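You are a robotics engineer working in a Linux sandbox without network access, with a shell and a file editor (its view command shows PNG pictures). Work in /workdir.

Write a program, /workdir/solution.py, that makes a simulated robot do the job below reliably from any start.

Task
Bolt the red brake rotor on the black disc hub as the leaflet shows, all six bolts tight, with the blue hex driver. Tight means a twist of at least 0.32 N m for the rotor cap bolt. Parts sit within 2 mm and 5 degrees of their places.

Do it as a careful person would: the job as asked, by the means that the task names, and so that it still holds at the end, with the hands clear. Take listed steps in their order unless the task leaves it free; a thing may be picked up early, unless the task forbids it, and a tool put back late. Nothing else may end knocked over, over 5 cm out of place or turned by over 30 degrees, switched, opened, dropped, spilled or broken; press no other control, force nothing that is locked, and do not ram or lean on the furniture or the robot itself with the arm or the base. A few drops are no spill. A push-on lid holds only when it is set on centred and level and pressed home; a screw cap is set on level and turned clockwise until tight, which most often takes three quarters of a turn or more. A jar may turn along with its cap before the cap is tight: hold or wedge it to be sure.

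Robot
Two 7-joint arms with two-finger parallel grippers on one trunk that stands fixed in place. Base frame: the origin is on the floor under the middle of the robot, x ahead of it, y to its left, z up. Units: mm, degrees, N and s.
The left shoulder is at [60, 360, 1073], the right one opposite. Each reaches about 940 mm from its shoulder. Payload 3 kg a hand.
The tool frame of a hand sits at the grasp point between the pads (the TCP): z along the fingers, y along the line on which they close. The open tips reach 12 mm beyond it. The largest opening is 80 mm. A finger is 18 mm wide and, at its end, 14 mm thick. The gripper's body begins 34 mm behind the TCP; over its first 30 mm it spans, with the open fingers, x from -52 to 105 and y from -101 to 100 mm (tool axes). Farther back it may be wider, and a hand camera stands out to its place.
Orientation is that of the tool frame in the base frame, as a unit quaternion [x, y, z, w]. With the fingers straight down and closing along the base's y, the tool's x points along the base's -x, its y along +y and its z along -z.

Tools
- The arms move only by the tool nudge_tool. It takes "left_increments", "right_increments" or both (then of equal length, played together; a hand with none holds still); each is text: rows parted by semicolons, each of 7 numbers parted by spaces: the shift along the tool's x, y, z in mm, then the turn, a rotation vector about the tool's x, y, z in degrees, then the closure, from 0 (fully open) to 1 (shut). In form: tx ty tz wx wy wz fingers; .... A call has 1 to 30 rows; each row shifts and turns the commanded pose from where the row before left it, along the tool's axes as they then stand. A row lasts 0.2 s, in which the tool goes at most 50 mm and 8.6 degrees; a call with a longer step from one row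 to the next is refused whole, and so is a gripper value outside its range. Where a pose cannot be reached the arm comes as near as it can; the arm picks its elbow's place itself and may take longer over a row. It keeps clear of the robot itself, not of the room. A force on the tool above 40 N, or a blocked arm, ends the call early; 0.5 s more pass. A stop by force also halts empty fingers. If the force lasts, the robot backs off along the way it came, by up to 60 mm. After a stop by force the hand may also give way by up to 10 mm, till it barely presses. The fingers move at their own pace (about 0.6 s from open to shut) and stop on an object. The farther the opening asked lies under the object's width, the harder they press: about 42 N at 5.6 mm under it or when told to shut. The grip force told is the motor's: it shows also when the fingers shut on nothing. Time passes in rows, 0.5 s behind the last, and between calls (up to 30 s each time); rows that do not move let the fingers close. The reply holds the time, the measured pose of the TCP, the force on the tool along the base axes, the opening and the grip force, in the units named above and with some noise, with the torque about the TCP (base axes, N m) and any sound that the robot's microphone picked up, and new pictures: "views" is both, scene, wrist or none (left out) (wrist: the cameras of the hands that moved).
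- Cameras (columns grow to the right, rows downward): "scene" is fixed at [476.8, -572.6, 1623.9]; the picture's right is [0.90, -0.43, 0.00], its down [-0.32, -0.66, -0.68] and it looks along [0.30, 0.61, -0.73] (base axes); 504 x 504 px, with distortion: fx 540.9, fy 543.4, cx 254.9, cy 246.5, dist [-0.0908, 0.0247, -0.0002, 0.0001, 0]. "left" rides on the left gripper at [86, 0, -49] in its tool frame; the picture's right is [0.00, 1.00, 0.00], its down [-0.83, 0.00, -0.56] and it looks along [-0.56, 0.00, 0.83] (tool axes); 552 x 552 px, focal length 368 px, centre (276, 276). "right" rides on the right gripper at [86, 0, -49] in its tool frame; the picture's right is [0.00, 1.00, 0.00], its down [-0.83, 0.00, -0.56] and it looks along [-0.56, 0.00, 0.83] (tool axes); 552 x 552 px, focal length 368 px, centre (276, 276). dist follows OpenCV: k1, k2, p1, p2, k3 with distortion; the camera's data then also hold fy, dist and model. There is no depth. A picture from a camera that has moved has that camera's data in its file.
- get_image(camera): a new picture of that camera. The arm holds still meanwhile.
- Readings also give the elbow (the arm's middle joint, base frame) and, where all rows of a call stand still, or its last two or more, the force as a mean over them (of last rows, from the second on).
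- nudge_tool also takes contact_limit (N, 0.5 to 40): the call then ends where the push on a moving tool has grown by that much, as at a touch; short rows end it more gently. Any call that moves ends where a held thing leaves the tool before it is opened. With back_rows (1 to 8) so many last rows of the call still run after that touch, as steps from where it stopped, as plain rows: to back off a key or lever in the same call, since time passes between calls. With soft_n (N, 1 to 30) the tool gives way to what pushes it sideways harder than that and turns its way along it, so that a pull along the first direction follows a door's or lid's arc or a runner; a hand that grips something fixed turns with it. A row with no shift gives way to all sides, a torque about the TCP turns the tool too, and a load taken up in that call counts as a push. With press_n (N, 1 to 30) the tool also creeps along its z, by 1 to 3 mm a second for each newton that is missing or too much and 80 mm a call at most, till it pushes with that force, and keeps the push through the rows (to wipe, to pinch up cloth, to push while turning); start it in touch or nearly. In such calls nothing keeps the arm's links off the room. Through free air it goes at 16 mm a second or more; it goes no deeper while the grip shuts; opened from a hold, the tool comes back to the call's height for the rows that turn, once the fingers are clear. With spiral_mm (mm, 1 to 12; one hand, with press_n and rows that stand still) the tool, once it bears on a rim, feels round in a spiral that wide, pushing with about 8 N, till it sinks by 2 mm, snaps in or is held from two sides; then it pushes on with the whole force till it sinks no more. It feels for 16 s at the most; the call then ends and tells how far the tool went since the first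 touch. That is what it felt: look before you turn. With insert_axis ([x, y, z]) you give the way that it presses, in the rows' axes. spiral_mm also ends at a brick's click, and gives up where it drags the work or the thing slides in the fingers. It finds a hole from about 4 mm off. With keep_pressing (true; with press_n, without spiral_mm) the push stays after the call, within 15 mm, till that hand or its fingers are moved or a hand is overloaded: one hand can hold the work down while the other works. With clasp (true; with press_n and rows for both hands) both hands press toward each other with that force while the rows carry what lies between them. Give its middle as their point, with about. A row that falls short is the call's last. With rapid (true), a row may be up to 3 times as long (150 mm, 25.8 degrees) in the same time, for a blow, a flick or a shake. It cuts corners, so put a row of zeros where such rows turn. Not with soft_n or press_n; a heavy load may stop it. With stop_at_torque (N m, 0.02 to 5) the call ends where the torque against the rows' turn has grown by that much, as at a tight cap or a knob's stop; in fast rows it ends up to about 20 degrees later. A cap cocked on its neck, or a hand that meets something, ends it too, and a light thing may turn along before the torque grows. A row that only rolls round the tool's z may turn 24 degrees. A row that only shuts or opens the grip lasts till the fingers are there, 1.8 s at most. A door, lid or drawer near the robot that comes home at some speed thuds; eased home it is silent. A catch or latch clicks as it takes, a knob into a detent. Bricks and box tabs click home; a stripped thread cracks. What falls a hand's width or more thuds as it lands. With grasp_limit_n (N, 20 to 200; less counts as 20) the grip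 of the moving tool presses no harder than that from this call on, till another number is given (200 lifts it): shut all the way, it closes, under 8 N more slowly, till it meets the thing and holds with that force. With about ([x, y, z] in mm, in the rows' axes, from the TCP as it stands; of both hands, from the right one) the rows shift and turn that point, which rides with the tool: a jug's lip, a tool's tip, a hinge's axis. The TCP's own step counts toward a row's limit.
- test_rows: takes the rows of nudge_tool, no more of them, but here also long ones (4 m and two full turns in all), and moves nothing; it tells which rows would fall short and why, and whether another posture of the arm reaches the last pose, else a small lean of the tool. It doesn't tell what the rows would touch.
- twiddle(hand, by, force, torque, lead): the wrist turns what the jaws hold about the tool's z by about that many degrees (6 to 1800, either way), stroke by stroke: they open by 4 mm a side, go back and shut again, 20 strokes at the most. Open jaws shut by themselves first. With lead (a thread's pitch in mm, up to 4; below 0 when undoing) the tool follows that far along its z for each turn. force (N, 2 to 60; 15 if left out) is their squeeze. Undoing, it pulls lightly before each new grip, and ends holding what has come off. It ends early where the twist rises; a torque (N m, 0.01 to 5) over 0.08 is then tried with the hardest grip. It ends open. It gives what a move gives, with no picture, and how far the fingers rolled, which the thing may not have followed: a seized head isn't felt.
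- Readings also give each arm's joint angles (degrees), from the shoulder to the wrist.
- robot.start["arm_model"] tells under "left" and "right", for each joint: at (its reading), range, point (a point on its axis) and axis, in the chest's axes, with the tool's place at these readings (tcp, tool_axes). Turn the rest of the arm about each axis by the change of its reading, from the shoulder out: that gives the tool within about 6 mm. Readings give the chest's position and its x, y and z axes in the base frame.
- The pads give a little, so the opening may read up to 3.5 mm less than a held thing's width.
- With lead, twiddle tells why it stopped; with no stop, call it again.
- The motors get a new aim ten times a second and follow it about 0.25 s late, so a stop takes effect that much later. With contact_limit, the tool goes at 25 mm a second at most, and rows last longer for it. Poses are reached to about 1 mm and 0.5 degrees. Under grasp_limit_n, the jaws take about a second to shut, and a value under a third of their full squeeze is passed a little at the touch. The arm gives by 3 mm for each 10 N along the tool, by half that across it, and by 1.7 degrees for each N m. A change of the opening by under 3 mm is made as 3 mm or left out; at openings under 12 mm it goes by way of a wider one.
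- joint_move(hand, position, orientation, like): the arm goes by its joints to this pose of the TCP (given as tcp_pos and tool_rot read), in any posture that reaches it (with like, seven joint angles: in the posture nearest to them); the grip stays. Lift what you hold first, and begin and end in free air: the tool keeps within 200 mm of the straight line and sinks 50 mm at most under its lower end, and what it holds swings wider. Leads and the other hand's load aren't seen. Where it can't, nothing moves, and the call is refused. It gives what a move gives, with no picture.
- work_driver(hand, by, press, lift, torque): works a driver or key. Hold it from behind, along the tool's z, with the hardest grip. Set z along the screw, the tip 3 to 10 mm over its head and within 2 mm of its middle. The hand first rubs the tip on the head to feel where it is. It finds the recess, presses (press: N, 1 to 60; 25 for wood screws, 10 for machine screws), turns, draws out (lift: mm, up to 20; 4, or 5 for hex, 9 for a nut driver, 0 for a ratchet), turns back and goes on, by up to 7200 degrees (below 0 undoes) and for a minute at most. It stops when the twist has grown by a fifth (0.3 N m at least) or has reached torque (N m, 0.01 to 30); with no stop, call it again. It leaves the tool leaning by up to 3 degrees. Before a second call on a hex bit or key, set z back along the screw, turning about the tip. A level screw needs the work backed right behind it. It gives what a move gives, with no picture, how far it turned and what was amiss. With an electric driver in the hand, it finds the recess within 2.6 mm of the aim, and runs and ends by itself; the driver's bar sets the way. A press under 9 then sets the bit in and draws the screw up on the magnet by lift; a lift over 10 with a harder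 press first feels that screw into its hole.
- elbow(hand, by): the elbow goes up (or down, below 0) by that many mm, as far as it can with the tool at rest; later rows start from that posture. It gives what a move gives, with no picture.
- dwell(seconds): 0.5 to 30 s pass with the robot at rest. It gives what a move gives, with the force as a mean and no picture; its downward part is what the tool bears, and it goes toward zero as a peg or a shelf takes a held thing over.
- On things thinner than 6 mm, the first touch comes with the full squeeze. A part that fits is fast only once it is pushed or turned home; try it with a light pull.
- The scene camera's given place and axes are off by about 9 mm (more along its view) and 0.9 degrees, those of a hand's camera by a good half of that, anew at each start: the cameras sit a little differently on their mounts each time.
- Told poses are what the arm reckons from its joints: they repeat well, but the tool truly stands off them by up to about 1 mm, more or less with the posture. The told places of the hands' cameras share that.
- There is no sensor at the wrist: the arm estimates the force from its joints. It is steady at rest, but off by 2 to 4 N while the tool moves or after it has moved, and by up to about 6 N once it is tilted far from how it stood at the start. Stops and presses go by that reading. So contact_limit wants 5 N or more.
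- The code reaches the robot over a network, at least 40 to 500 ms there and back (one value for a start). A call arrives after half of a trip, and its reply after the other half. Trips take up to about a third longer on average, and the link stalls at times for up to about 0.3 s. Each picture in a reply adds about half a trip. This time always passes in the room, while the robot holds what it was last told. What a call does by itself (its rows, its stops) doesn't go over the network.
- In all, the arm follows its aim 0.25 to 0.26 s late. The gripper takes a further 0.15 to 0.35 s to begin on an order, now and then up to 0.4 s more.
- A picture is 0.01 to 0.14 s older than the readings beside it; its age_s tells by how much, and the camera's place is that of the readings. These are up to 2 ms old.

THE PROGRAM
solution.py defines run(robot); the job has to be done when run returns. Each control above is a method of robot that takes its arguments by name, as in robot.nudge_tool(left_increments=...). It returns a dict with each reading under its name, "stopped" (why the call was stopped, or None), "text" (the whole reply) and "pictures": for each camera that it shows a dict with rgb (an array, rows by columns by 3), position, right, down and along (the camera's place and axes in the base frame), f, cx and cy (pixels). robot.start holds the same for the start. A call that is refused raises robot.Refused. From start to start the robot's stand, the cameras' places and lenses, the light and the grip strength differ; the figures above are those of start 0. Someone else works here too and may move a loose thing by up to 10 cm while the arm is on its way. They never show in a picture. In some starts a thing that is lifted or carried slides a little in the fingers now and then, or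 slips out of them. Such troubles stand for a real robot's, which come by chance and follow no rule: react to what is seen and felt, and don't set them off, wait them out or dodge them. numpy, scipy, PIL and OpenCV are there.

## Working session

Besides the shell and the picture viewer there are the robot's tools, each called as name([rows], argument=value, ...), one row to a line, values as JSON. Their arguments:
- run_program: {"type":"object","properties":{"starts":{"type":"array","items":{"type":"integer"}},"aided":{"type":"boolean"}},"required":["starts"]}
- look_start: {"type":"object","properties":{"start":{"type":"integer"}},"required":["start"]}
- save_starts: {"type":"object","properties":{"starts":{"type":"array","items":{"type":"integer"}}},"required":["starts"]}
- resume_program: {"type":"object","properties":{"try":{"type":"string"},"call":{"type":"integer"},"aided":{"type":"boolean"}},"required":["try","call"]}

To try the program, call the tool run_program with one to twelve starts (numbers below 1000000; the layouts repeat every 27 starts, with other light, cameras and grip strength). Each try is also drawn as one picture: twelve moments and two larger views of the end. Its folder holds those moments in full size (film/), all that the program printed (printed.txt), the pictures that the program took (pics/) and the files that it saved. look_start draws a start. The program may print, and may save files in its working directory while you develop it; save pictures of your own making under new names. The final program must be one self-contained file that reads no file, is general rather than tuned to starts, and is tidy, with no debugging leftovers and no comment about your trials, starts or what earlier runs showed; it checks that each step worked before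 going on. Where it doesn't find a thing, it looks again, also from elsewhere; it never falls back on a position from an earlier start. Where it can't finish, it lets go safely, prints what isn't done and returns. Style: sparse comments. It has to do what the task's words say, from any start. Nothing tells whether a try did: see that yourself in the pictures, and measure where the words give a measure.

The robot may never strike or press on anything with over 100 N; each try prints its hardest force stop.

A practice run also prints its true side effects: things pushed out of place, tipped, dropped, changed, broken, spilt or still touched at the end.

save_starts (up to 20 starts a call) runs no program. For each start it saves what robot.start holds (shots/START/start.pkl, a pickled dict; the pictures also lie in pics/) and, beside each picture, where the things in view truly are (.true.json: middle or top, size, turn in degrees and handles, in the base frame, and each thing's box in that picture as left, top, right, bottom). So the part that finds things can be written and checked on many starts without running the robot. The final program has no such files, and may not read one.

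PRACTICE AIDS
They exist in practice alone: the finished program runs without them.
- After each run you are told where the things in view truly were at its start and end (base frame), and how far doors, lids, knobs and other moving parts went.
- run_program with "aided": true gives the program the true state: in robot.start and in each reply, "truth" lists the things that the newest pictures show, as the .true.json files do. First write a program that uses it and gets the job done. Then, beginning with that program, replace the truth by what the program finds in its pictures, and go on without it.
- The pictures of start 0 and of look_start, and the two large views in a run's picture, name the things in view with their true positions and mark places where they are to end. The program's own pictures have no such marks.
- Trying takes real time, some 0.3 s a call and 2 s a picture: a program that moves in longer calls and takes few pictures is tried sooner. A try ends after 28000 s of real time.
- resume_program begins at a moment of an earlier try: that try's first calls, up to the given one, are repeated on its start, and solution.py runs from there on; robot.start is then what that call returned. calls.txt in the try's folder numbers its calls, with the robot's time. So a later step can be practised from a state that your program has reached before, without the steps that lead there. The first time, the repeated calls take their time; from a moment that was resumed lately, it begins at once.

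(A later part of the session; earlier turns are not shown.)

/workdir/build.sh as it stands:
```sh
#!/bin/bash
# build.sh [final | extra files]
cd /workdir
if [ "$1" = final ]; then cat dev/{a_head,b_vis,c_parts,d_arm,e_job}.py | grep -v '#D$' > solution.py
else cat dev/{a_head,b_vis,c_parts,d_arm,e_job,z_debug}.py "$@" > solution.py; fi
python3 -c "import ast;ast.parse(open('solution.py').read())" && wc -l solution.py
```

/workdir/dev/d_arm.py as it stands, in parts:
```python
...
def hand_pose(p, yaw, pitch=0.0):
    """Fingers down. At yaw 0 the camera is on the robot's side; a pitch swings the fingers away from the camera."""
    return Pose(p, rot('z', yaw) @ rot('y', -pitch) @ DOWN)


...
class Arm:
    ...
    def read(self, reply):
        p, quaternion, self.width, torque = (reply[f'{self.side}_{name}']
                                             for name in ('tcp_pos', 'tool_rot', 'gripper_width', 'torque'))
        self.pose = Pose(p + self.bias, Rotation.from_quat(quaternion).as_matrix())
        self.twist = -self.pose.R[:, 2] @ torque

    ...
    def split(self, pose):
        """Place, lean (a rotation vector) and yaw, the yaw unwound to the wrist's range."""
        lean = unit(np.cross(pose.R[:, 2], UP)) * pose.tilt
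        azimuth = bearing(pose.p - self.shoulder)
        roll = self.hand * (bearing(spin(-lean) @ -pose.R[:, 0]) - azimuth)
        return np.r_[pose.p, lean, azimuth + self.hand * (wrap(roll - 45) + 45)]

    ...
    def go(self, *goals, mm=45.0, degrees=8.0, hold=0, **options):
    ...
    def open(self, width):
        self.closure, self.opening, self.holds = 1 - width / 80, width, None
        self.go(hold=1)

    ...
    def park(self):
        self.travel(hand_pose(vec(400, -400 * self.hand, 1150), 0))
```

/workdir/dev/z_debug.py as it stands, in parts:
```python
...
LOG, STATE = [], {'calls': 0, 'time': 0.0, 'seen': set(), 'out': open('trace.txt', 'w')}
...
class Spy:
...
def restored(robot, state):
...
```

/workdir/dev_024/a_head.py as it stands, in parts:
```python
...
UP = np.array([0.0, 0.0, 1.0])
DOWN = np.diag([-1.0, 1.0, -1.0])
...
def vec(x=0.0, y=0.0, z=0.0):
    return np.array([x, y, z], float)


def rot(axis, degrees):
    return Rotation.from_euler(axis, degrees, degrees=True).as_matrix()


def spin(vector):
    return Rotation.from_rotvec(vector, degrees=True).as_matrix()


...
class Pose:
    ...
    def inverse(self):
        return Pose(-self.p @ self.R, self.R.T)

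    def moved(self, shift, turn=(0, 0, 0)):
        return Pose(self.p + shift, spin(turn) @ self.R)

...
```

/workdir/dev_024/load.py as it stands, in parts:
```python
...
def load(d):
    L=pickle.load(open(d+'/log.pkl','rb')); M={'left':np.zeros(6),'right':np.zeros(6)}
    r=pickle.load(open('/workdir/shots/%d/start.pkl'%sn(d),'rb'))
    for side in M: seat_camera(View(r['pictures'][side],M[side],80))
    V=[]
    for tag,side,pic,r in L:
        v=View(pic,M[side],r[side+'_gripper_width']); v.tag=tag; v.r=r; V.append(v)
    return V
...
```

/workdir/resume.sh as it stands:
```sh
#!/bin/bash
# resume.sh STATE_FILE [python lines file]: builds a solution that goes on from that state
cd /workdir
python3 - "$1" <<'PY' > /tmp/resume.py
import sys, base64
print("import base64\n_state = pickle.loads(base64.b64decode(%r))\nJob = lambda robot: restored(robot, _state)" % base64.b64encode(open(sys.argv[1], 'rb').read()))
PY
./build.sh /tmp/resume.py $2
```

run_program(starts=[100,101,102,104,105,106,107,108,109,110,111,2], aided=true)

```text
start 100: the program ran to its end; ended at 1014 s after 478 calls; force stops 0; side effects: none; picture: runs/025_start100/film.png
truly, at the start (base frame, mm): red brake rotor middle [710.0, 140.0, 838.0], turned -70.0 degrees; rotor cap bolt middle [640.0, -130.0, 825.0], turned -90.0 degrees; rotor cap bolt middle [640.0, -158.0, 825.0], turned -90.0 degrees; rotor cap bolt middle [640.0, -186.0, 825.0], turned -90.0 degrees; rotor cap bolt middle [640.0, -214.0, 825.0], turned -90.0 degrees; rotor cap bolt middle [640.0, -242.0, 825.0], turned -90.0 degrees; rotor cap bolt middle [640.0, -270.0, 825.0], turned -90.0 degrees; blue hex driver middle [750.0, -220.0, 871.0], turned -90.0 degrees; black disc hub middle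 [735.0, -30.0, 877.0], turned -90.0 degrees; rotor job board middle [690.0, -30.0, 824.0], turned -90.0 degrees; rotor leaflet middle [910.0, -280.0, 933.0], turned -90.0 degrees; green star driver middle [680.0, 429.0, 806.0], turned -90.0 degrees
truly, at the end (base frame, mm): red brake rotor middle [734.0, -29.0, 931.0], turned -92.0 degrees; rotor cap bolt middle [714.0, -39.0, 931.0], turned -118.0 degrees; rotor cap bolt middle [752.0, -42.0, 931.0], turned 53.0 degrees; rotor cap bolt middle [736.0, -7.0, 931.0], turned 175.0 degrees; rotor cap bolt middle [716.0, -17.0, 931.0], turned -124.0 degrees; rotor cap bolt middle [754.0, -20.0, 931.0], turned 106.0 degrees; rotor cap bolt middle [733.0, -51.0, 931.0], turned -35.0 degrees; green star driver middle [680.0, 429.0, 806.0], turned -90.0 degrees
Done: the rotor is on the hub and its six bolts are tight.

start 101: the program ran to its end; ended at 1172 s after 547 calls; force stops 0; side effects: none; picture: runs/025_start101/film.png
truly, at the start (base frame, mm): red brake rotor middle [810.0, 140.0, 838.0], turned -70.0 degrees; rotor cap bolt middle [740.0, -130.0, 825.0], turned -90.0 degrees; rotor cap bolt middle [740.0, -158.0, 825.0], turned -90.0 degrees; rotor cap bolt middle [740.0, -186.0, 825.0], turned -90.0 degrees; rotor cap bolt middle [740.0, -214.0, 825.0], turned -90.0 degrees; rotor cap bolt middle [740.0, -242.0, 825.0], turned -90.0 degrees; rotor cap bolt middle [740.0, -270.0, 825.0], turned -90.0 degrees; blue hex driver middle [850.0, -220.0, 871.0], turned -90.0 degrees; green star driver middle [780.0, 429.0, 806.0], turned -90.0 degrees; black disc hub middle [835.0, -30.0, 877.0], turned -90.0 degrees; rotor job board middle [790.0, -30.0, 824.0], turned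 -90.0 degrees
truly, at the end (base frame, mm): red brake rotor middle [703.0, -1.0, 931.0], turned -92.0 degrees; rotor cap bolt middle [683.0, -10.0, 931.0], turned 10.0 degrees; rotor cap bolt middle [721.0, -14.0, 931.0], turned -50.0 degrees; rotor cap bolt middle [723.0, 8.0, 931.0], turned 115.0 degrees; rotor cap bolt middle [701.0, -23.0, 931.0], turned -62.0 degrees
move_hub: the hub is not in the fingers
at call 41 73.5
Done: the rotor is on the hub and its six bolts are tight.

start 102: the program ran to its end; ended at 480 s after 295 calls; force stops 0; side effects: none; picture: runs/025_start102/film.png
truly, at the start (base frame, mm): red brake rotor middle [760.0, 190.0, 838.0], turned -70.0 degrees; rotor cap bolt middle [690.0, -80.0, 825.0], turned -90.0 degrees; rotor cap bolt middle [690.0, -108.0, 825.0], turned -90.0 degrees; rotor cap bolt middle [690.0, -136.0, 825.0], turned -90.0 degrees; rotor cap bolt middle [690.0, -164.0, 825.0], turned -90.0 degrees; rotor cap bolt middle [690.0, -192.0, 825.0], turned -90.0 degrees; rotor cap bolt middle [690.0, -220.0, 825.0], turned -90.0 degrees; green star driver middle [730.0, 479.0, 806.0], turned -90.0 degrees; black disc hub middle [785.0, 20.0, 877.0], turned -90.0 degrees; rotor job board middle [740.0, 20.0, 824.0], turned -90.0 degrees; blue hex driver middle [800.0, -170.0, 871.0], turned -90.0 degrees
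truly, at the end (base frame, mm): red brake rotor middle [655.0, 50.0, 931.0], turned -90.0 degrees; rotor cap bolt middle [690.0, -80.0, 825.0], turned -90.0 degrees; rotor cap bolt middle [690.0, -108.0, 825.0], turned -90.0 degrees; rotor cap bolt middle [690.0, -136.0, 825.0], turned -90.0 degrees; rotor cap bolt middle [637.0, 62.0, 936.0], turned -118.0 degrees; rotor cap bolt middle [654.0, 28.0, 936.0], turned -49.0 degrees
take_bolt: the rack was not felt where it was seen
at call 132 235.0
tighten: the driver has slid in the fingers
at call 191 332.4
return_driver: the driver does not enter its block
at call 217 368.5
return_driver: the driver does not enter its block
at call 239 397.8
return_driver: the driver does not enter its block
at call 264 431.8
return_driver: the driver does not enter its block
at call 286 461.9
Not done: 3 of the 6 bolts are in and 0 are tight.

start 104: the program ran to its end; ended at 387 s after 256 calls; force stops 0; side effects: none; picture: runs/025_start104/film.png
truly, at the start (base frame, mm): red brake rotor middle [810.0, 140.0, 838.0], turned -70.0 degrees; rotor cap bolt middle [740.0, -130.0, 825.0], turned -90.0 degrees; rotor cap bolt middle [740.0, -158.0, 825.0], turned -90.0 degrees; rotor cap bolt middle [740.0, -186.0, 825.0], turned -90.0 degrees; rotor cap bolt middle [740.0, -214.0, 825.0], turned -90.0 degrees; rotor cap bolt middle [740.0, -242.0, 825.0], turned -90.0 degrees; rotor cap bolt middle [740.0, -270.0, 825.0], turned -90.0 degrees; green star driver middle [780.0, 429.0, 806.0], turned -90.0 degrees; black disc hub middle [835.0, -30.0, 877.0], turned -90.0 degrees; rotor job board middle [790.0, -30.0, 824.0], turned -90.0 degrees
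truly, at the end (base frame, mm): red brake rotor middle [810.0, 140.0, 838.0], turned -70.0 degrees; rotor cap bolt middle [740.0, -130.0, 825.0], turned -90.0 degrees; rotor cap bolt middle [740.0, -158.0, 825.0], turned -90.0 degrees; rotor cap bolt middle [740.0, -186.0, 825.0], turned -90.0 degrees; rotor cap bolt middle [740.0, -214.0, 825.0], turned -90.0 degrees; rotor cap bolt middle [740.0, -242.0, 825.0], turned -90.0 degrees; rotor cap bolt middle [740.0, -270.0, 825.0], turned -90.0 degrees
move_hub: the hub is not in the fingers
at call 40 61.6
move_hub: the hub is not in the fingers
at call 82 126.3
move_hub: the hub is not in the fingers
at call 124 190.3
move_hub: the hub is not in the fingers
at call 166 252.0
move_hub: the hub is not in the fingers
at call 208 315.7
move_hub: the hub is not in the fingers
at call 250 378.9
Not done: the rotor is not on the hub and no bolt is in.

start 105: the program ran to its end; ended at 911 s after 493 calls; force stops 0; side effects: none; picture: runs/025_start105/film.png
truly, at the start (base frame, mm): red brake rotor middle [760.0, 190.0, 838.0], turned -70.0 degrees; rotor cap bolt middle [690.0, -80.0, 825.0], turned -90.0 degrees; rotor cap bolt middle [690.0, -108.0, 825.0], turned -90.0 degrees; rotor cap bolt middle [690.0, -136.0, 825.0], turned -90.0 degrees; rotor cap bolt middle [690.0, -164.0, 825.0], turned -90.0 degrees; rotor cap bolt middle [690.0, -192.0, 825.0], turned -90.0 degrees; rotor cap bolt middle [690.0, -220.0, 825.0], turned -90.0 degrees; blue hex driver middle [800.0, -170.0, 871.0], turned -90.0 degrees
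truly, at the end (base frame, mm): red brake rotor middle [659.0, 49.0, 931.0], turned -91.0 degrees; rotor cap bolt middle [690.0, -80.0, 825.0], turned -90.0 degrees; rotor cap bolt middle [690.0, -108.0, 825.0], turned -90.0 degrees; rotor cap bolt middle [640.0, 61.0, 931.0], turned -108.0 degrees; rotor cap bolt middle [678.0, 59.0, 931.0], turned 113.0 degrees; rotor cap bolt middle [657.0, 27.0, 931.0], turned -45.0 degrees
check_bolt: the bolt is not where it should be
at call 327 653.4
check_bolt: the bolt is not where it should be
at call 359 703.1
check_bolt: the bolt is not where it should be
at call 391 752.5
check_bolt: the bolt is not where it should be
at call 423 802.9
check_bolt: the bolt is not where it should be
at call 455 852.8
check_bolt: the bolt is not where it should be
at call 487 903.7
Not done: 3 of the 6 bolts are in and 3 are tight.

start 106: the program ran to its end; ended at 889 s after 440 calls; force stops 0; side effects: none; picture: runs/025_start106/film.png
truly, at the start (base frame, mm): red brake rotor middle [810.0, 140.0, 838.0], turned -70.0 degrees; rotor cap bolt middle [740.0, -130.0, 825.0], turned -90.0 degrees; rotor cap bolt middle [740.0, -158.0, 825.0], turned -90.0 degrees; rotor cap bolt middle [740.0, -186.0, 825.0], turned -90.0 degrees; rotor cap bolt middle [740.0, -214.0, 825.0], turned -90.0 degrees; rotor cap bolt middle [740.0, -242.0, 825.0], turned -90.0 degrees; rotor cap bolt middle [740.0, -270.0, 825.0], turned -90.0 degrees; black disc hub middle [835.0, -30.0, 877.0], turned -90.0 degrees; rotor job board middle [790.0, -30.0, 824.0], turned -90.0 degrees
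truly, at the end (base frame, mm): red brake rotor middle [705.0, -12.0, 931.0], turned -92.0 degrees; rotor cap bolt middle [741.0, -130.0, 825.0], turned -90.0 degrees; rotor cap bolt middle [741.0, -158.0, 825.0], turned -90.0 degrees; rotor cap bolt middle [725.0, -2.0, 931.0], turned 108.0 degrees; rotor cap bolt middle [703.0, -33.0, 931.0], turned 2.0 degrees
start_bolt: the rotor is not where it should be
at call 108 218.9
survey: the bolt is not in the fingers
at call 113 223.0
start_bolt: the rotor is not where it should be
at call 199 361.1
survey: the bolt is not in the fingers
at call 204 365.2
check_bolt: the bolt is not where it should be
at call 402 826.8
check_bolt: the bolt is not where it should be
at call 434 881.4
Not done: 3 of the 6 bolts are in and 3 are tight.

start 107: the program ran to its end; ended at 1049 s after 498 calls; force stops 0; side effects: none; picture: runs/025_start107/film.png
truly, at the start (base frame, mm): red brake rotor middle [760.0, 190.0, 838.0], turned -70.0 degrees; rotor cap bolt middle [690.0, -80.0, 825.0], turned -90.0 degrees; rotor cap bolt middle [690.0, -108.0, 825.0], turned -90.0 degrees; rotor cap bolt middle [690.0, -136.0, 825.0], turned -90.0 degrees; rotor cap bolt middle [690.0, -164.0, 825.0], turned -90.0 degrees; rotor cap bolt middle [690.0, -192.0, 825.0], turned -90.0 degrees; rotor cap bolt middle [690.0, -220.0, 825.0], turned -90.0 degrees; blue hex driver middle [800.0, -170.0, 871.0], turned -90.0 degrees; rotor job board middle [740.0, 20.0, 824.0], turned -90.0 degrees; black disc hub middle [785.0, 20.0, 877.0], turned -90.0 degrees
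truly, at the end (base frame, mm): red brake rotor middle [659.0, 50.0, 931.0], turned -92.0 degrees; rotor cap bolt middle [639.0, 41.0, 931.0], turned 5.0 degrees; rotor cap bolt middle [677.0, 38.0, 931.0], turned -54.0 degrees; rotor cap bolt middle [641.0, 63.0, 931.0], turned -118.0 degrees; rotor cap bolt middle [678.0, 60.0, 931.0], turned 107.0 degrees; rotor cap bolt middle [657.0, 29.0, 931.0], turned 8.0 degrees
Done: the rotor is on the hub and its six bolts are tight.

start 108: the program ran to its end; ended at 476 s after 286 calls; force stops 1, the hardest at 40 N; side effects: none; picture: runs/025_start108/film.png
truly, at the start (base frame, mm): red brake rotor middle [760.0, 240.0, 838.0], turned -70.0 degrees; rotor cap bolt middle [690.0, -30.0, 825.0], turned -90.0 degrees; rotor cap bolt middle [690.0, -58.0, 825.0], turned -90.0 degrees; rotor cap bolt middle [690.0, -86.0, 825.0], turned -90.0 degrees; rotor cap bolt middle [690.0, -114.0, 825.0], turned -90.0 degrees; rotor cap bolt middle [690.0, -142.0, 825.0], turned -90.0 degrees; rotor cap bolt middle [690.0, -170.0, 825.0], turned -90.0 degrees; blue hex driver middle [800.0, -120.0, 871.0], turned -90.0 degrees; rotor leaflet middle [960.0, -180.0, 933.0], turned -90.0 degrees; rotor job board middle [740.0, 70.0, 824.0], turned -90.0 degrees; black disc hub middle [785.0, 70.0, 877.0], turned -90.0 degrees; green star driver middle [730.0, 529.0, 806.0], turned -90.0 degrees
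truly, at the end (base frame, mm): red brake rotor middle [760.0, 240.0, 838.0], turned -70.0 degrees; rotor cap bolt middle [690.0, -30.0, 825.0], turned -90.0 degrees; rotor cap bolt middle [690.0, -58.0, 825.0], turned -90.0 degrees; rotor cap bolt middle [690.0, -86.0, 825.0], turned -90.0 degrees; rotor cap bolt middle [690.0, -114.0, 825.0], turned -90.0 degrees; rotor cap bolt middle [690.0, -142.0, 825.0], turned -90.0 degrees; rotor cap bolt middle [690.0, -170.0, 825.0], turned -90.0 degrees
move_hub: the hub is not in the fingers
at call 45 79.6
move_hub: the hub is not in the fingers
at call 92 159.3
move_hub: the hub is not in the fingers
at call 139 236.8
move_hub: the hub is not in the fingers
at call 186 314.3
move_hub: the hub is not in the fingers
at call 233 391.7
move_hub: the hub is not in the fingers
at call 280 468.3
Not done: the rotor is not on the hub and no bolt is in.

start 109: the program ran to its end; ended at 1194 s after 493 calls; force stops 0; side effects: none; picture: runs/025_start109/film.png
truly, at the start (base frame, mm): red brake rotor middle [660.0, 190.0, 838.0], turned -70.0 degrees; rotor cap bolt middle [590.0, -80.0, 825.0], turned -90.0 degrees; rotor cap bolt middle [590.0, -108.0, 825.0], turned -90.0 degrees; rotor cap bolt middle [590.0, -136.0, 825.0], turned -90.0 degrees; rotor cap bolt middle [590.0, -164.0, 825.0], turned -90.0 degrees; rotor cap bolt middle [590.0, -192.0, 825.0], turned -90.0 degrees; rotor cap bolt middle [590.0, -220.0, 825.0], turned -90.0 degrees; blue hex driver middle [700.0, -170.0, 871.0], turned -90.0 degrees; rotor leaflet middle [860.0, -230.0, 933.0], turned -90.0 degrees; black disc hub middle [685.0, 20.0, 877.0], turned -90.0 degrees; rotor job board middle [640.0, 20.0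, 824.0], turned -90.0 degrees; green star driver middle [630.0, 479.0, 806.0], turned -90.0 degrees
truly, at the end (base frame, mm): red brake rotor middle [687.0, 21.0, 931.0], turned -92.0 degrees; rotor cap bolt middle [667.0, 12.0, 931.0], turned -120.0 degrees; rotor cap bolt middle [705.0, 9.0, 931.0], turned 52.0 degrees; rotor cap bolt middle [689.0, 43.0, 931.0], turned -11.0 degrees; rotor cap bolt middle [669.0, 34.0, 931.0], turned -124.0 degrees; rotor cap bolt middle [707.0, 31.0, 931.0], turned 106.0 degrees; rotor cap bolt middle [685.0, -1.0, 931.0], turned -58.0 degrees; green star driver middle [630.0, 479.0, 806.0], turned -90.0 degrees; blue hex driver middle [699.0, -171.0, 871.0], turned -90.0 degrees
Done: the rotor is on the hub and its six bolts are tight.

start 110: the program ran to its end; ended at 1376 s after 663 calls; force stops 1, the hardest at 40 N; side effects: none; picture: runs/025_start110/film.png
truly, at the start (base frame, mm): red brake rotor middle [710.0, 190.0, 838.0], turned -70.0 degrees; rotor cap bolt middle [640.0, -80.0, 825.0], turned -90.0 degrees; rotor cap bolt middle [640.0, -136.0, 825.0], turned -90.0 degrees; rotor cap bolt middle [640.0, -164.0, 825.0], turned -90.0 degrees; rotor cap bolt middle [640.0, -192.0, 825.0], turned -90.0 degrees; rotor cap bolt middle [640.0, -220.0, 825.0], turned -90.0 degrees; blue hex driver middle [750.0, -170.0, 871.0], turned -90.0 degrees; black disc hub middle [735.0, 20.0, 877.0], turned -90.0 degrees; rotor leaflet middle [910.0, -230.0, 933.0], turned -90.0 degrees; rotor job board middle [690.0, 20.0, 824.0], turned -90.0 degrees; green star driver middle [680.0, 479.0, 806.0], turned -90.0 degrees
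truly, at the end (base frame, mm): red brake rotor middle [697.0, 39.0, 931.0], turned -84.0 degrees; rotor cap bolt middle [696.0, 61.0, 931.0], turned -100.0 degrees; rotor cap bolt middle [678.0, 49.0, 931.0], turned -106.0 degrees; rotor cap bolt middle [716.0, 51.0, 931.0], turned 118.0 degrees; rotor cap bolt middle [698.0, 17.0, 931.0], turned -173.0 degrees; green star driver middle [680.0, 479.0, 806.0], turned -90.0 degrees
move_hub: the hub is not in the fingers
at call 46 80.5
move_hub: the hub is not in the fingers
at call 95 163.1
move_hub: the hub is not in the fingers
at call 142 239.1
move_hub: the hub is not in the fingers
at call 190 317.5
Done: the rotor is on the hub and its six bolts are tight.

start 111: the program ran to its end; ended at 1058 s after 477 calls; force stops 0; side effects: none; picture: runs/025_start111/film.png
truly, at the start (base frame, mm): red brake rotor middle [710.0, 140.0, 838.0], turned -70.0 degrees; rotor cap bolt middle [640.0, -130.0, 825.0], turned -90.0 degrees; rotor cap bolt middle [640.0, -158.0, 825.0], turned -90.0 degrees; rotor cap bolt middle [640.0, -186.0, 825.0], turned -90.0 degrees; rotor cap bolt middle [640.0, -214.0, 825.0], turned -90.0 degrees; rotor cap bolt middle [640.0, -242.0, 825.0], turned -90.0 degrees; rotor cap bolt middle [640.0, -270.0, 825.0], turned -90.0 degrees; blue hex driver middle [750.0, -220.0, 871.0], turned -90.0 degrees; black disc hub middle [735.0, -30.0, 877.0], turned -90.0 degrees; green star driver middle [680.0, 429.0, 806.0], turned -90.0 degrees; rotor job board middle [690.0, -30.0, 824.0], turned -90.0 degrees; rotor leaflet middle [910.0, -280.0, 933.0], turned -90.0 degrees
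truly, at the end (base frame, mm): red brake rotor middle [736.0, -29.0, 931.0], turned -91.0 degrees; rotor cap bolt middle [716.0, -39.0, 931.0], turned -115.0 degrees; rotor cap bolt middle [754.0, -42.0, 931.0], turned 48.0 degrees; rotor cap bolt middle [738.0, -8.0, 931.0], turned -180.0 degrees; rotor cap bolt middle [718.0, -17.0, 931.0], turned -124.0 degrees; rotor cap bolt middle [756.0, -20.0, 931.0], turned 107.0 degrees; rotor cap bolt middle [735.0, -51.0, 931.0], turned -41.0 degrees
Done: the rotor is on the hub and its six bolts are tight.

start 2: the program ran to its end; ended at 694 s after 431 calls; force stops 0; side effects: none; picture: runs/025_start2/film.png
truly, at the start (base frame, mm): red brake rotor middle [710.0, 190.0, 838.0], turned -70.0 degrees; rotor cap bolt middle [640.0, -80.0, 825.0], turned -90.0 degrees; rotor cap bolt middle [640.0, -108.0, 825.0], turned -90.0 degrees; rotor cap bolt middle [640.0, -136.0, 825.0], turned -90.0 degrees; rotor cap bolt middle [640.0, -164.0, 825.0], turned -90.0 degrees; rotor cap bolt middle [640.0, -192.0, 825.0], turned -90.0 degrees; rotor cap bolt middle [640.0, -220.0, 825.0], turned -90.0 degrees; blue hex driver middle [750.0, -170.0, 871.0], turned -90.0 degrees; black disc hub middle [735.0, 20.0, 877.0], turned -90.0 degrees; rotor job board middle [690.0, 20.0, 824.0], turned -90.0 degrees; rotor leaflet middle [910.0, -230.0, 933.0], turned -90.0 degrees; green star driver middle [680.0, 479.0, 806.0], turned -90.0 degrees
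truly, at the end (base frame, mm): red brake rotor middle [699.0, 37.0, 931.0], turned -83.0 degrees; rotor cap bolt middle [640.0, -80.0, 825.0], turned -90.0 degrees; rotor cap bolt middle [640.0, -108.0, 825.0], turned -90.0 degrees; rotor cap bolt middle [640.0, -136.0, 825.0], turned -90.0 degrees; rotor cap bolt middle [679.0, 46.0, 936.0], turned -115.0 degrees; rotor cap bolt middle [717.0, 49.0, 936.0], turned 115.0 degrees; rotor cap bolt middle [700.0, 14.0, 936.0], turned -136.0 degrees; green star driver middle [680.0, 479.0, 806.0], turned -90.0 degrees
move_hub: the hub is not in the fingers
at call 45 76.1
tighten: the driver has slid in the fingers
at call 199 332.1
survey: the driver was not found
at call 263 438.0
survey: the driver was not found
at call 317 521.6
survey: the driver was not found
at call 371 605.0
survey: the driver was not found
at call 425 688.5
Not done: 3 of the 6 bolts are in and 0 are tight.
```

```bash
cd /workdir; for s in 104 108 110 101 106 105; do echo == $s; awk '/place/{p=1} p{print} /=====/{if(p&&n++>=0) exit}' runs/025_start$s/trace.txt | grep -v NOW | cut -c1-190; done
```

```text
== 104
  33   50.2 place [705.36  -0.01 929.5 ] 6.44
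  34   51.5     r go 1 <814.03 -48.90 1018.09 y-126.92 t10.39> e [-0.12 -0.06  0.12] f [-0.80 -1.40 0.30] tw 0.08 w 80.00 g 0.10  
  35   53.5     r go 7 <824.43 -34.00 960.59 y-156.98 t13.81> e [-0.09  0.2   0.68] f [-3.20 -1.40 -1.60] tw 0.13 w 80.00 g 0.10  
  36   53.5     look 14 e [-0.09 -0.08  0.6 ] [-0.06 -0.13 -0.02] bias [-1.07  0.46  0.05]
  36   53.5 seen hub <834.22 -30.22 929.50 y-30.03 t0.00> 0.71 moved [-0.14 -0.21  0.  ] tried 0
  37   56.3     r go 10 <834.03 -30.14 916.35 y-156.98 t13.81> e [-0.19  0.08  0.15] f [-2.50 -2.00 0.10] tw 0.17 w 80.00 g 0.10  
  38   58.0     r go 1 <834.13 -30.34 916.45 y-156.99 t13.58> e [-0.09 -0.12  0.25] f [-2.50 -1.50 0.00] tw 0.21 w 58.00 g 23.20  
  39   58.8     r go 1 <834.13 -30.34 916.45 y-156.99 t13.58> e [-0.09 -0.12  0.25] f [-2.50 -1.50 0.00] tw 0.29 w 58.00 g 23.10  
  40   61.6     r go 13 <835.53 -29.04 934.85 y-156.75 t14.08> e [0. 0. 0.] f [-5.30 0.20 -2.90] tw -0.04 w 48.20 g 22.10 stopped in row 10 (right hand): the held thing left the tool; the co
  40   61.6 ##### TROUBLE the hub is not in the fingers
  40   61.6 ===== trouble
== 108
  33   55.7 place [651.63  99.08 929.35] 4.94
  34   60.6     r go 14 <400.58 -400.54 1150.01 y-179.77 t0.11> e [ 0.58 -0.54  0.01] f [0.30 1.00 0.30] tw 0.23 w 80.00 g 0.00  
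  35   64.2     l go 14 <761.36 65.93 1019.33 y-171.84 t7.93> e [-0.27 -0.01  0.5 ] f [-1.80 1.00 -1.20] tw -0.06 w 80.00 g 0.10  
  36   64.2     look 14 e [0.04 0.36 0.1 ] [-0.11  0.12 -0.01] bias [-0.48  0.92 -0.27]
  37   67.3     l go 10 <770.62 87.32 1019.43 y128.14 t7.96> e [0.7  0.75 0.6 ] f [-1.20 2.00 -1.70] tw 0.05 w 80.00 g 0.10  
  38   67.3     look 15 e [0.58 0.35 0.55] [ 0.03 -0.07  0.06] bias [-0.55  0.72 -0.29]
  38   67.3 hub <784.34 70.62 929.23 y-30.06 t0.00> 0.98 0.63
  39   68.7     l go 1 <770.45 87.02 1019.21 y128.14 t7.96> e [0.25 0.27 0.1 ] f [-1.40 1.70 -1.60] tw 0.05 w 80.00 g 0.10  
  40   70.8     l go 7 <784.25 70.62 960.41 y158.44 t0.23> e [-0.09  0.   -0.52] f [-0.30 0.80 -0.40] tw 0.03 w 80.00 g 0.10  
  41   70.8     look 16 e [-0.25  0.02 -0.41] [-0.23  0.08  0.15] bias [-0.63  0.73 -0.24]
  41   70.8 seen hub <784.01 70.54 929.23 y-29.99 t0.00> 0.66 moved [-0.33 -0.07  0.  ] tried 0
  42   73.7     l go 9 <784.17 70.43 915.16 y158.44 t0.23> e [ 0.16 -0.12 -0.77] f [-1.40 1.40 -2.70] tw -0.05 w 80.00 g 0.00  
  43   75.9     l go 1 <784.17 70.53 915.46 y158.44 t0.23> e [ 0.16 -0.02 -0.47] f [-1.40 1.40 -2.40] tw -0.03 w 57.90 g 27.50  
  44   76.8     l go 1 <784.17 70.53 915.46 y158.44 t0.23> e [ 0.16 -0.02 -0.47] f [-1.50 1.30 -2.60] tw -0.07 w 57.90 g 26.90  
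  45   79.6     l go 13 <784.67 68.73 938.56 y158.10 t0.34> e [0. 0. 0.] f [-1.90 -2.00 -4.10] tw -0.12 w 51.80 g 26.50 stopped in row 11 (left hand): the force on the tool passed its limit 
  45   79.6 ##### TROUBLE the hub is not in the fingers
  45   79.6 ===== trouble
== 110
  33   55.6 place [696.78  37.6  930.27] 2.46
  34   59.2     r go 12 <400.31 -399.55 1151.34 y179.77 t0.00> e [0.31 0.45 1.34] f [1.20 1.60 -0.40] tw 0.04 w 80.00 g 0.10  
  35   63.4     l go 14 <714.68 18.48 1019.83 y-176.55 t8.15> e [1.09 0.15 0.07] f [-0.10 0.10 -0.60] tw 0.09 w 80.00 g 0.10  
  36   63.4     look 14 e [ 1.08  0.08 -0.13] [ 0.02 -0.11  0.16] bias [-0.42 -0.45 -0.08]
  37   66.4     l go 10 <723.28 38.45 1019.72 y123.11 t7.80> e [-0.31  0.26 -0.03] f [-0.30 1.70 -0.70] tw 0.08 w 80.00 g 0.00  
  38   66.4     look 15 e [-0.61  0.24 -0.11] [ 0.27  0.04 -0.18] bias [-0.57 -0.47 -0.12]
  38   66.4 hub <734.49 19.75 929.61 y-29.91 t0.00> 0.98 0.65
  39   67.7     l go 1 <723.03 38.43 1019.78 y123.11 t7.80> e [-0.26  0.13  0.08] f [-0.30 1.70 -0.70] tw 0.10 w 80.00 g 0.10  
  40   69.8     l go 7 <734.43 19.53 961.28 y153.04 t0.23> e [-0.06 -0.22 -0.03] f [1.30 0.20 -0.40] tw 0.02 w 80.00 g 0.00  
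  41   69.8     look 16 e [ 0.03 -0.14  0.23] [-0.   -0.25 -0.27] bias [-0.53 -0.43  0.01]
  41   69.8 seen hub <734.40 19.71 929.61 y-29.99 t0.00> 0.73 moved [-0.08 -0.03  0.  ] tried 0
  42   72.8     l go 10 <734.57 19.37 916.61 y153.04 t0.23> e [ 0.17 -0.35  0.3 ] f [0.20 0.00 0.40] tw -0.04 w 80.00 g 0.10  
  43   74.8     l go 1 <734.37 19.57 916.11 y153.40 t0.34> e [-0.03 -0.15 -0.2 ] f [0.30 0.50 -0.20] tw -0.00 w 57.80 g 25.20  
  44   75.7     l go 1 <734.37 19.57 916.11 y153.40 t0.34> e [-0.03 -0.15 -0.2 ] f [0.10 0.40 -0.20] tw -0.01 w 57.80 g 25.00  
  45   79.0     l go 13 <734.67 19.57 930.11 y153.29 t0.26> e [ 0.27 -0.15 -0.2 ] f [0.10 0.40 -19.90] tw 0.12 w 57.80 g 25.20  
  46   80.5     l go 12 <723.77 17.87 938.11 y153.04 t0.81> e [0. 0. 0.] f [-2.00 -2.80 1.00] tw 0.12 w 48.10 g 24.80 stopped in row 4 (left hand): the force on the tool passed its limit at 
  46   80.5 ##### TROUBLE the hub is not in the fingers
  46   80.5 ===== trouble
== 101
  33   54.5 place [706.98   0.15 929.71] 5.10
  34   55.8     r go 1 <814.40 -49.44 1017.14 y-126.54 t10.20> e [ 0.15  0.   -0.23] f [1.90 0.00 3.40] tw 0.27 w 79.90 g 0.10  
  35   57.9     r go 7 <825.80 -34.24 959.94 y-156.77 t14.35> e [ 0.01 -0.05 -0.09] f [0.70 0.00 1.20] tw 0.30 w 79.90 g 0.10  
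  36   57.9     look 14 e [-0.3  -0.31 -0.13] [0.23 0.09 0.23] bias [ 0.64 -0.27  0.12]
  36   57.9 seen hub <835.74 -30.18 929.71 y-30.12 t0.00> 0.69 moved [-0.24 -0.33  0.  ] tried 0
  37   60.5     r go 9 <835.64 -29.77 916.62 y-156.77 t14.35> e [-0.1   0.41  0.2 ] f [0.20 -0.70 2.70] tw 0.31 w 79.90 g 0.10  
  38   62.3     r go 1 <835.84 -29.97 916.72 y-157.10 t14.17> e [0.1  0.21 0.3 ] f [2.10 1.00 1.30] tw 0.04 w 58.00 g 24.60  
  39   63.2     r go 1 <835.84 -29.97 916.72 y-157.10 t14.17> e [0.1  0.21 0.3 ] f [1.80 1.10 1.20] tw -0.01 w 58.00 g 24.20  
  40   67.3     r go 13 <835.44 -29.67 930.32 y-157.10 t14.05> e [-0.3   0.51 -0.1 ] f [1.30 -0.30 -18.50] tw 0.07 w 58.00 g 23.70  
  41   73.5     r go 30 <710.44 -27.17 943.32 y-156.91 t15.09> e [0. 0. 0.] f [0.50 -4.30 6.60] tw 0.33 w 32.20 g 24.00 stopped in row 28 (right hand): the held thing left the tool; the comm
  41   73.5 ##### TROUBLE the hub is not in the fingers
  41   73.5 ===== trouble
== 106
  33   55.5 place [703.47   0.26 930.28] 4.66
  34   56.9     r go 1 <816.49 -50.19 1017.68 y-126.54 t10.60> e [ 0.2  -0.11 -0.35] f [-0.20 -1.40 -2.40] tw 0.15 w 80.00 g 0.10  
  35   59.0     r go 7 <824.89 -33.99 960.38 y-156.87 t14.33> e [-0.39  0.09 -0.21] f [-0.40 -1.10 -0.50] tw 0.09 w 80.00 g 0.00  
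  36   59.0     look 14 e [-0.23  0.08 -0.17] [ 0.04 -0.08  0.06] bias [0.57 0.4  0.  ]
  36   59.0 seen hub <835.21 -29.77 930.28 y-30.23 t0.00> 0.62 moved [-0.26 -0.03  0.  ] tried 0
  37   61.9     r go 9 <834.97 -29.20 917.40 y-156.87 t14.33> e [-0.23  0.58  0.42] f [0.60 -1.60 -0.70] tw 0.14 w 80.00 g 0.10  
  38   63.9     r go 1 <835.17 -29.70 917.20 y-156.86 t14.31> e [-0.03  0.08  0.22] f [-0.10 -1.30 -1.60] tw 0.19 w 57.60 g 40.80  
  39   64.8     r go 1 <835.17 -29.70 917.20 y-156.86 t14.31> e [-0.03  0.08  0.22] f [-0.20 -1.30 -1.60] tw 0.17 w 57.60 g 40.70  
  40   69.0     r go 13 <835.37 -29.10 930.00 y-156.87 t14.09> e [ 0.17  0.68 -0.98] f [0.60 -2.10 -19.50] tw -0.06 w 57.60 g 41.50  
  41   76.5     r go 30 <701.97 -15.30 930.60 y-156.86 t14.20> e [-1.5  -0.56 -0.38] f [0.70 -0.70 -21.20] tw 0.02 w 57.60 g 40.40  
  42   77.8     r go 3 <702.37 -0.60 930.90 y-156.86 t14.20> e [-1.1  -0.86 -0.08] f [-0.60 -1.80 -20.10] tw 0.00 w 57.60 g 41.20  
  43   80.9     r go 12 <702.97 -0.10 921.10 y-156.86 t14.31> e [-0.5  -0.36  4.12] f [-4.30 -3.60 -11.30] tw 0.18 w 57.60 g 40.30  
  44   84.4     r go 1 <703.07 -0.40 920.10 y-156.99 t14.22> e [-0.4  -0.66  3.12] f [-0.50 -0.60 -1.60] tw -0.01 w 79.60 g 0.10  
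  45   85.9     r go 4 <692.87 -4.30 959.10 y-156.99 t14.22> e [-0.41 -0.21 -1.49] f [-0.50 -2.70 -1.60] tw -0.01 w 79.60 g 0.10  
  45   85.9 ===== move_hub
== 105
  33   50.3 place [657.13  49.15 930.01] 5.39
  34   53.9     r go 13 <398.06 -398.55 1149.30 y179.77 t0.16> e [-1.94  1.45 -0.7 ] f [-0.30 1.00 -1.40] tw -0.10 w 80.00 g 0.10  
  35   58.2     l go 15 <764.96 17.28 1019.48 y-175.41 t8.15> e [ 0.97 -0.   -0.  ] f [-0.80 -0.20 0.80] tw -0.14 w 80.00 g 0.10  
  36   58.2     look 14 e [ 1.27  0.25 -0.15] [-0.03 -0.12 -0.24] bias [-0.49 -0.49 -0.19]
  37   60.9     l go 10 <773.21 37.11 1019.41 y125.07 t7.85> e [-0.23 -0.29 -0.08] f [0.60 0.10 0.70] tw -0.14 w 80.00 g 0.10  
  38   60.9     look 15 e [-0.16 -0.17  0.4 ] [0.08 0.06 0.29] bias [-0.46 -0.43  0.05]
  38   60.9 hub <784.29 19.09 929.55 y-29.99 t0.00> 0.98 0.61
  39   61.9     l go 1 <773.24 37.27 1019.65 y125.07 t7.85> e [-0.12 -0.04 -0.04] f [0.60 0.10 0.70] tw -0.12 w 80.00 g 0.10  
  40   63.8     l go 7 <782.44 19.37 961.25 y154.82 t2.20> e [-0.25 -0.48  0.03] f [-0.10 0.10 0.00] tw -0.26 w 80.00 g 0.10  
  41   63.8     look 16 e [-0.3  -0.62  0.07] [0.04 0.01 0.03] bias [-0.49 -0.5   0.06]
  41   63.8 seen hub <783.87 19.12 929.55 y-29.92 t0.00> 0.65 moved [-0.42  0.03  0.  ] tried 0
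  42   66.5     l go 10 <784.31 19.10 916.46 y154.82 t2.20> e [ 0.45 -0.03  0.22] f [0.20 -1.20 0.70] tw -0.04 w 80.00 g 0.00  
  43   68.2     l go 1 <784.31 19.10 915.96 y154.82 t2.20> e [ 0.45 -0.03 -0.28] f [0.10 -0.80 0.60] tw 0.00 w 57.90 g 24.70  
  44   69.0     l go 1 <784.31 19.10 915.96 y154.82 t2.20> e [ 0.45 -0.03 -0.28] f [0.00 -0.70 0.50] tw 0.00 w 57.90 g 25.00  
  45   72.9     l go 13 <784.01 19.40 930.16 y154.82 t1.98> e [ 0.15  0.27 -0.08] f [0.00 -0.20 -18.20] tw -0.24 w 57.90 g 24.90  
  46   80.2     l go 30 <657.51 38.70 930.56 y154.82 t2.09> e [ 0.38 -0.46  0.32] f [-1.30 -0.30 -18.40] tw -0.35 w 57.90 g 25.00  
  47   81.2     l go 2 <657.31 47.60 931.26 y154.70 t2.09> e [ 0.18 -1.56  1.02] f [-1.10 -1.40 -19.50] tw -0.10 w 57.90 g 25.50  
  48   84.1     l go 12 <656.41 48.10 916.86 y154.70 t2.09> e [-0.72 -1.06  0.62] f [-0.40 0.80 -18.30] tw -0.11 w 57.90 g 24.80  
  49   86.1     l go 1 <656.51 48.00 917.06 y154.70 t2.09> e [-0.62 -1.16  0.82] f [-0.30 -1.30 1.30] tw 0.04 w 79.80 g 0.00  
  50   87.4     l go 4 <655.61 49.20 961.76 y154.70 t2.09> e [ 0.08 -0.71  0.55] f [0.60 -0.10 0.20] tw -0.06 w 79.80 g 0.10  
  50   87.4 ===== move_hub
```

```bash
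cd /workdir; cat > /tmp/x.py <<'EOF'

def run(robot):
    robot = Spy(robot)
    job = restored(robot, _state)
    arm = job.right
    arm.read(robot.start); arm.aim = arm.pose; arm.closure = 1.0; arm.holds = None
    def truth():
        for t in robot.get_image(camera='right')['truth']:
            if 'hub' in t['name']: print('   hub', t['centre'], t['yaw'], t['tilt'])
    base = arm.aim
    def step(shift, mm=2):
        arm.go(base.moved(shift), mm=mm, hold=3)
        r = STATE['reply']
        print(shift, 'e', arm.pose.p - arm.aim.p, 'f', r['right_ft_force'], 'tq', r['right_torque'], 'w', arm.width, r['stopped'])
    for x in (0, -2, -4, -6, -10, -16, -25):
        step(vec(x)); 
    truth()
    for x in (-25, -30, -40, -50):
        step(vec(x, 0, 3))
    truth()
    for x in (-50, -55, -65, -75):
        step(vec(x, 0, 5))
    truth()
    for y in (5, 10, 20, 30):
        step(vec(-75, y, 5))
    truth()
    for z in (6, 7, 8, 9, 10, 12):
        step(vec(-75, 30, z))
    truth()
EOF
./resume.sh runs/025_start104/state_0033_survey.pkl /tmp/x.py
```

```text
1242 solution.py
```

resume_program(try="025_start104", call=39, aided=true)

```text
start 104: the program crashed; ended at 92 s after 21 calls; force stops 0; side effects: disc hub is still touched; picture: runs/026_start104/film.png
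truly, at the start (base frame, mm): red brake rotor middle [810.0, 140.0, 838.0], turned -70.0 degrees; rotor cap bolt middle [740.0, -130.0, 825.0], turned -90.0 degrees; rotor cap bolt middle [740.0, -158.0, 825.0], turned -90.0 degrees; rotor cap bolt middle [740.0, -186.0, 825.0], turned -90.0 degrees; rotor cap bolt middle [740.0, -214.0, 825.0], turned -90.0 degrees; rotor cap bolt middle [740.0, -242.0, 825.0], turned -90.0 degrees; rotor cap bolt middle [740.0, -270.0, 825.0], turned -90.0 degrees; green star driver middle [780.0, 429.0, 806.0], turned -90.0 degrees; black disc hub middle [835.0, -30.0, 877.0], turned -90.0 degrees; rotor job board middle [790.0, -30.0, 824.0], turned -90.0 degrees
truly, at the end (base frame, mm): red brake rotor middle [810.0, 143.0, 839.0], turned -68.0 degrees; rotor cap bolt middle [739.0, -130.0, 825.0], turned -90.0 degrees; rotor cap bolt middle [739.0, -186.0, 825.0], turned -90.0 degrees; rotor cap bolt middle [739.0, -214.0, 825.0], turned -90.0 degrees; rotor cap bolt middle [739.0, -242.0, 825.0], turned -90.0 degrees; rotor cap bolt middle [739.0, -270.0, 825.0], turned -90.0 degrees; black disc hub middle [788.0, -26.0, 886.0], turned -148.0 degrees; rotor job board middle [789.0, -30.0, 824.0], turned -90.0 degrees; blue hex driver middle [849.0, -219.0, 871.0], turned -90.0 degrees; rotor leaflet middle [1010.0, -280.0, 933.0], turned -90.0 degrees; green star driver middle [780.0, 429.0, 806.0], turned -90.0 degrees; slotted brake rotor middle [1175.0, 25.0, 801.0], turned -80.0 degrees
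 e [0. 0. 0.] f [-2.6, -1.4, 0.0] tq [-0.08, -0.36, 0.2] w 58.0 None
[-2.  0.  0.] e [2. 0. 0.] f [3.9, 0.6, 0.0] tq [-0.05, -0.35, 0.21] w 58.0 None
[-4.  0.  0.] e [2.  0.2 0.5] f [9.7, 3.6, -0.4] tq [-0.21, -0.49, 0.08] w 58.0 None
[-6.  0.  0.] e [2.6 0.1 1. ] f [8.4, 3.3, 0.4] tq [-0.25, -0.5, 0.01] w 58.0 None
[-10.   0.   0.] e [2.9 0.4 1.8] f [9.4, 3.0, 0.8] tq [-0.16, -0.41, 0.08] w 58.0 None
[-16.   0.   0.] e [2.9 1.1 3.3] f [10.0, 3.5, 2.0] tq [-0.24, -0.44, 0.01] w 57.8 None
[-25.   0.   0.] e [3.6 0.9 5.4] f [9.6, 3.5, 4.8] tq [-0.14, -0.45, -0.16] w 57.8 None
   hub [821.0, -28.0, 884.0] -87.0 8
[-25.   0.   3.] e [3.  1.2 2. ] f [9.2, 4.2, 1.9] tq [-0.22, -0.32, -0.09] w 57.8 None
[-30.   0.   3.] e [2.  1.  3.3] f [7.5, 2.0, 3.0] tq [-0.05, -0.48, -0.11] w 57.5 None
[-40.   0.   3.] e [3.3 0.  5.1] f [8.7, 2.4, 4.8] tq [-0.23, -0.44, -0.2] w 57.5 None
[-50.   0.   3.] e [ 3.7 -0.6  6.2] f [7.1, -1.0, 6.7] tq [-0.15, -0.46, -0.12] w 57.5 None
   hub [803.0, -28.0, 892.0] -86.0 19
[-50.   0.   5.] e [ 3.2 -0.6  4.3] f [7.5, -1.4, 4.5] tq [-0.12, -0.38, -0.08] w 57.5 None
[-55.   0.   5.] e [ 2.9 -1.3  4.7] f [6.4, -2.3, 5.2] tq [-0.06, -0.41, -0.21] w 57.5 None
[-65.   0.   5.] e [ 3.5 -1.8  5. ] f [5.8, -2.8, 7.4] tq [-0.28, -0.43, -0.19] w 57.2 None
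[-75.   0.   5.] e [ 2.8 -2.8  4.2] f [5.6, -5.1, 6.4] tq [-0.09, -0.26, -0.1] w 57.0 None
   hub [785.0, -30.0, 896.0] -85.0 32
[-75.   5.   5.] e [ 4.  -7.6  3.9] f [4.5, -14.7, 7.5] tq [0.26, -0.17, -0.3] w 57.2 None
[-75.  10.   5.] e [  5.  -11.    3.4] f [2.7, -17.0, 5.8] tq [-0.2, -0.48, -0.31] w 56.0 None
Traceback (most recent call last):
  File "solution.py", line 1238, in run
    step(vec(-75, y, 5))
    ~~~~^^^^^^^^^^^^^^^^
  File "solution.py", line 1225, in step
    arm.go(base.moved(shift), mm=mm, hold=3)
    ~~~~~~^^^^^^^^^^^^^^^^^^^^^^^^^^^^^^^^^^
  File "solution.py", line 540, in go
    if self.send(rows, **options):
       ~~~~~~~~~^^^^^^^^^^^^^^^^^
  File "solution.py", line 1150, in send
    return _send(self, rows, **options)
  File "solution.py", line 524, in send
    raise Trouble(f'the {self.side} hand was {stop}')
<run_path>.Trouble: the right hand was stopped in row 7 (right hand): the held thing left the tool; the commanded pose is now the measured one
```

```bash
cd /workdir; cat > /tmp/x.py <<'EOF'

def run(robot):
    robot = Spy(robot)
    job = restored(robot, _state)
    print(robot.start.get('arm_model', {}).get('right') if 0 else '')
    for arm in (job.left, job.right):
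        arm.park()
    def rows_for(arm, goals):
        poses, start = [], arm.split(arm.aim)
        for end, n in goals:
            end = arm.split(end)
            poses += [Pose(s[:3], spin(s[3:6]) @ rot('z', s[6]) @ DOWN) for s in np.linspace(start, end, n + 1)[1:]]
            start = end
        rows, at = [], arm.aim
        for pose in poses:
            step, at = at.inverse() @ pose, pose
            rows.append([*step.p, *Rotation.from_matrix(step.R).as_rotvec(degrees=True), 0])
        return '; '.join(' '.join('%.3f' % v for v in r) for r in rows)
    for hub, place in (((835, -30), (705, 0)), ((785, 70), (652, 99)), ((785, 20), (657, 49)), ((735, 20), (697, 38))):
        for arm in (job.right, job.left):
            out = []
            for pitch in (70, 80):
              for a in (-30, -15, 0, 15, 30):
                grip = hand_pose(vec(*hub, 897), 180 + a, -pitch)
                back = grip @ Pose(vec(z=-50))
                end = Pose(vec(*place, 905), grip.R)
                goals = [(hand_pose(back.p + UP * 150, 180 + a), 6), (back.moved(UP * 150), 6), (back, 4), (grip, 2), (end, 4), (end @ Pose(vec(z=-50)), 2), ((end @ Pose(vec(z=-50))).moved(UP * 150), 3)]
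                r = robot.test_rows(**{arm.side + '_increments': rows_for(arm, goals)})
                out.append((pitch, a, r['text']))
            print(hub, arm.side, [(p, a, 'ok' if 'short' not in t or 'no row' in t.lower() else 'X') for p, a, t in out])
    print({t[:400] for p, a, t in out[::3]})
EOF
./resume.sh runs/025_start104/state_0033_survey.pkl /tmp/x.py; python3 - <<'EOF'
import pickle
s=pickle.load(open('/workdir/shots/0/start.pkl','rb'))
print([j['range'] for j in s['arm_model']['right']['joints']] if 'joints' in s['arm_model']['right'] else s['arm_model']['right'])
EOF
```

```text
1244 solution.py
{'at': [7.75, -13.0, 7.64, 117.58, 1.78, 75.3, 14.77], 'range': [[-164.0, 164.0], [-99.0, 99.0], [-164.0, 164.0], [6.0, 174.0], [-164.0, 164.0], [-33.0, 179.0], [-209.0, 119.0]], 'point': [[60.0, -360.0, 0.0], [60.0, -360.0, 0.0], [-10.4, -369.6, 307.9], [67.0, -348.0, 326.3], [445.8, -245.6, 308.7], [445.8, -245.6, 308.7], [530.9, -223.2, 201.7]], 'axis': [[0.0, 0.0, 1.0], [-0.1349, 0.9909, 0.0], [-0.2229, -0.0303, 0.9744], [-0.262, 0.9646, -0.0299], [0.9355, 0.2463, -0.2535], [-0.2545, 0.9671, 0.0001], [0.0002, 0.0002, -1.0]], 'slides': [False, False, False, False, False, False, False], 'tcp': [531.0, -223.2, 101.7], 'tool_axes': [[-1.0, 0.0004, -0.0002], [0.0004, 1.0, 0.0002], [0.0002, 0.0002, -1.0]]}
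```

resume_program(try="025_start104", call=33, aided=true)

```text
start 104: the program ran to its end; ended at 62 s after 81 calls; force stops 0; side effects: none; picture: runs/027_start104/film.png
truly, at the start (base frame, mm): red brake rotor middle [810.0, 140.0, 838.0], turned -70.0 degrees; rotor cap bolt middle [740.0, -130.0, 825.0], turned -90.0 degrees; rotor cap bolt middle [740.0, -158.0, 825.0], turned -90.0 degrees; rotor cap bolt middle [740.0, -186.0, 825.0], turned -90.0 degrees; rotor cap bolt middle [740.0, -214.0, 825.0], turned -90.0 degrees; rotor cap bolt middle [740.0, -242.0, 825.0], turned -90.0 degrees; rotor cap bolt middle [740.0, -270.0, 825.0], turned -90.0 degrees; green star driver middle [780.0, 429.0, 806.0], turned -90.0 degrees; black disc hub middle [835.0, -30.0, 877.0], turned -90.0 degrees; rotor job board middle [790.0, -30.0, 824.0], turned -90.0 degrees
truly, at the end (base frame, mm): red brake rotor middle [810.0, 140.0, 838.0], turned -70.0 degrees; rotor cap bolt middle [740.0, -130.0, 825.0], turned -90.0 degrees; rotor cap bolt middle [740.0, -158.0, 825.0], turned -90.0 degrees; rotor cap bolt middle [740.0, -186.0, 825.0], turned -90.0 degrees; rotor cap bolt middle [740.0, -214.0, 825.0], turned -90.0 degrees; rotor cap bolt middle [740.0, -242.0, 825.0], turned -90.0 degrees; rotor cap bolt middle [740.0, -270.0, 825.0], turned -90.0 degrees

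(835, -30) right [(70, -30, 'X'), (70, -15, 'X'), (70, 0, 'X'), (70, 15, 'X'), (70, 30, 'X'), (80, -30, 'X'), (80, -15, 'X'), (80, 0, 'X'), (80, 15, 'X'), (80, 30, 'X')]
(835, -30) left [(70, -30, 'X'), (70, -15, 'X'), (70, 0, 'X'), (70, 15, 'X'), (70, 30, 'X'), (80, -30, 'X'), (80, -15, 'X'), (80, 0, 'X'), (80, 15, 'X'), (80, 30, 'X')]
(785, 70) right [(70, -30, 'X'), (70, -15, 'X'), (70, 0, 'X'), (70, 15, 'X'), (70, 30, 'X'), (80, -30, 'X'), (80, -15, 'X'), (80, 0, 'X'), (80, 15, 'X'), (80, 30, 'X')]
(785, 70) left [(70, -30, 'X'), (70, -15, 'ok'), (70, 0, 'ok'), (70, 15, 'ok'), (70, 30, 'ok'), (80, -30, 'X'), (80, -15, 'X'), (80, 0, 'ok'), (80, 15, 'ok'), (80, 30, 'ok')]
(785, 20) right [(70, -30, 'X'), (70, -15, 'X'), (70, 0, 'ok'), (70, 15, 'ok'), (70, 30, 'X'), (80, -30, 'X'), (80, -15, 'ok'), (80, 0, 'ok'), (80, 15, 'ok'), (80, 30, 'X')]
(785, 20) left [(70, -30, 'X'), (70, -15, 'ok'), (70, 0, 'ok'), (70, 15, 'ok'), (70, 30, 'ok'), (80, -30, 'X'), (80, -15, 'ok'), (80, 0, 'ok'), (80, 15, 'ok'), (80, 30, 'ok')]
(735, 20) right [(70, -30, 'ok'), (70, -15, 'ok'), (70, 0, 'ok'), (70, 15, 'ok'), (70, 30, 'X'), (80, -30, 'ok'), (80, -15, 'ok'), (80, 0, 'ok'), (80, 15, 'ok'), (80, 30, 'X')]
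(735, 20) left [(70, -30, 'X'), (70, -15, 'ok'), (70, 0, 'ok'), (70, 15, 'ok'), (70, 30, 'ok'), (80, -30, 'X'), (80, -15, 'ok'), (80, 0, 'ok'), (80, 15, 'ok'), (80, 30, 'ok')]
{'left hand would fall short: row 21, 22, 23, 24 (row 21: joint 2, 5 at its end (1 is at the shoulder); short by 11.0 mm and 1.0 degrees; another posture of the arm reaches the last pose)', 'every row is in reach'}
```

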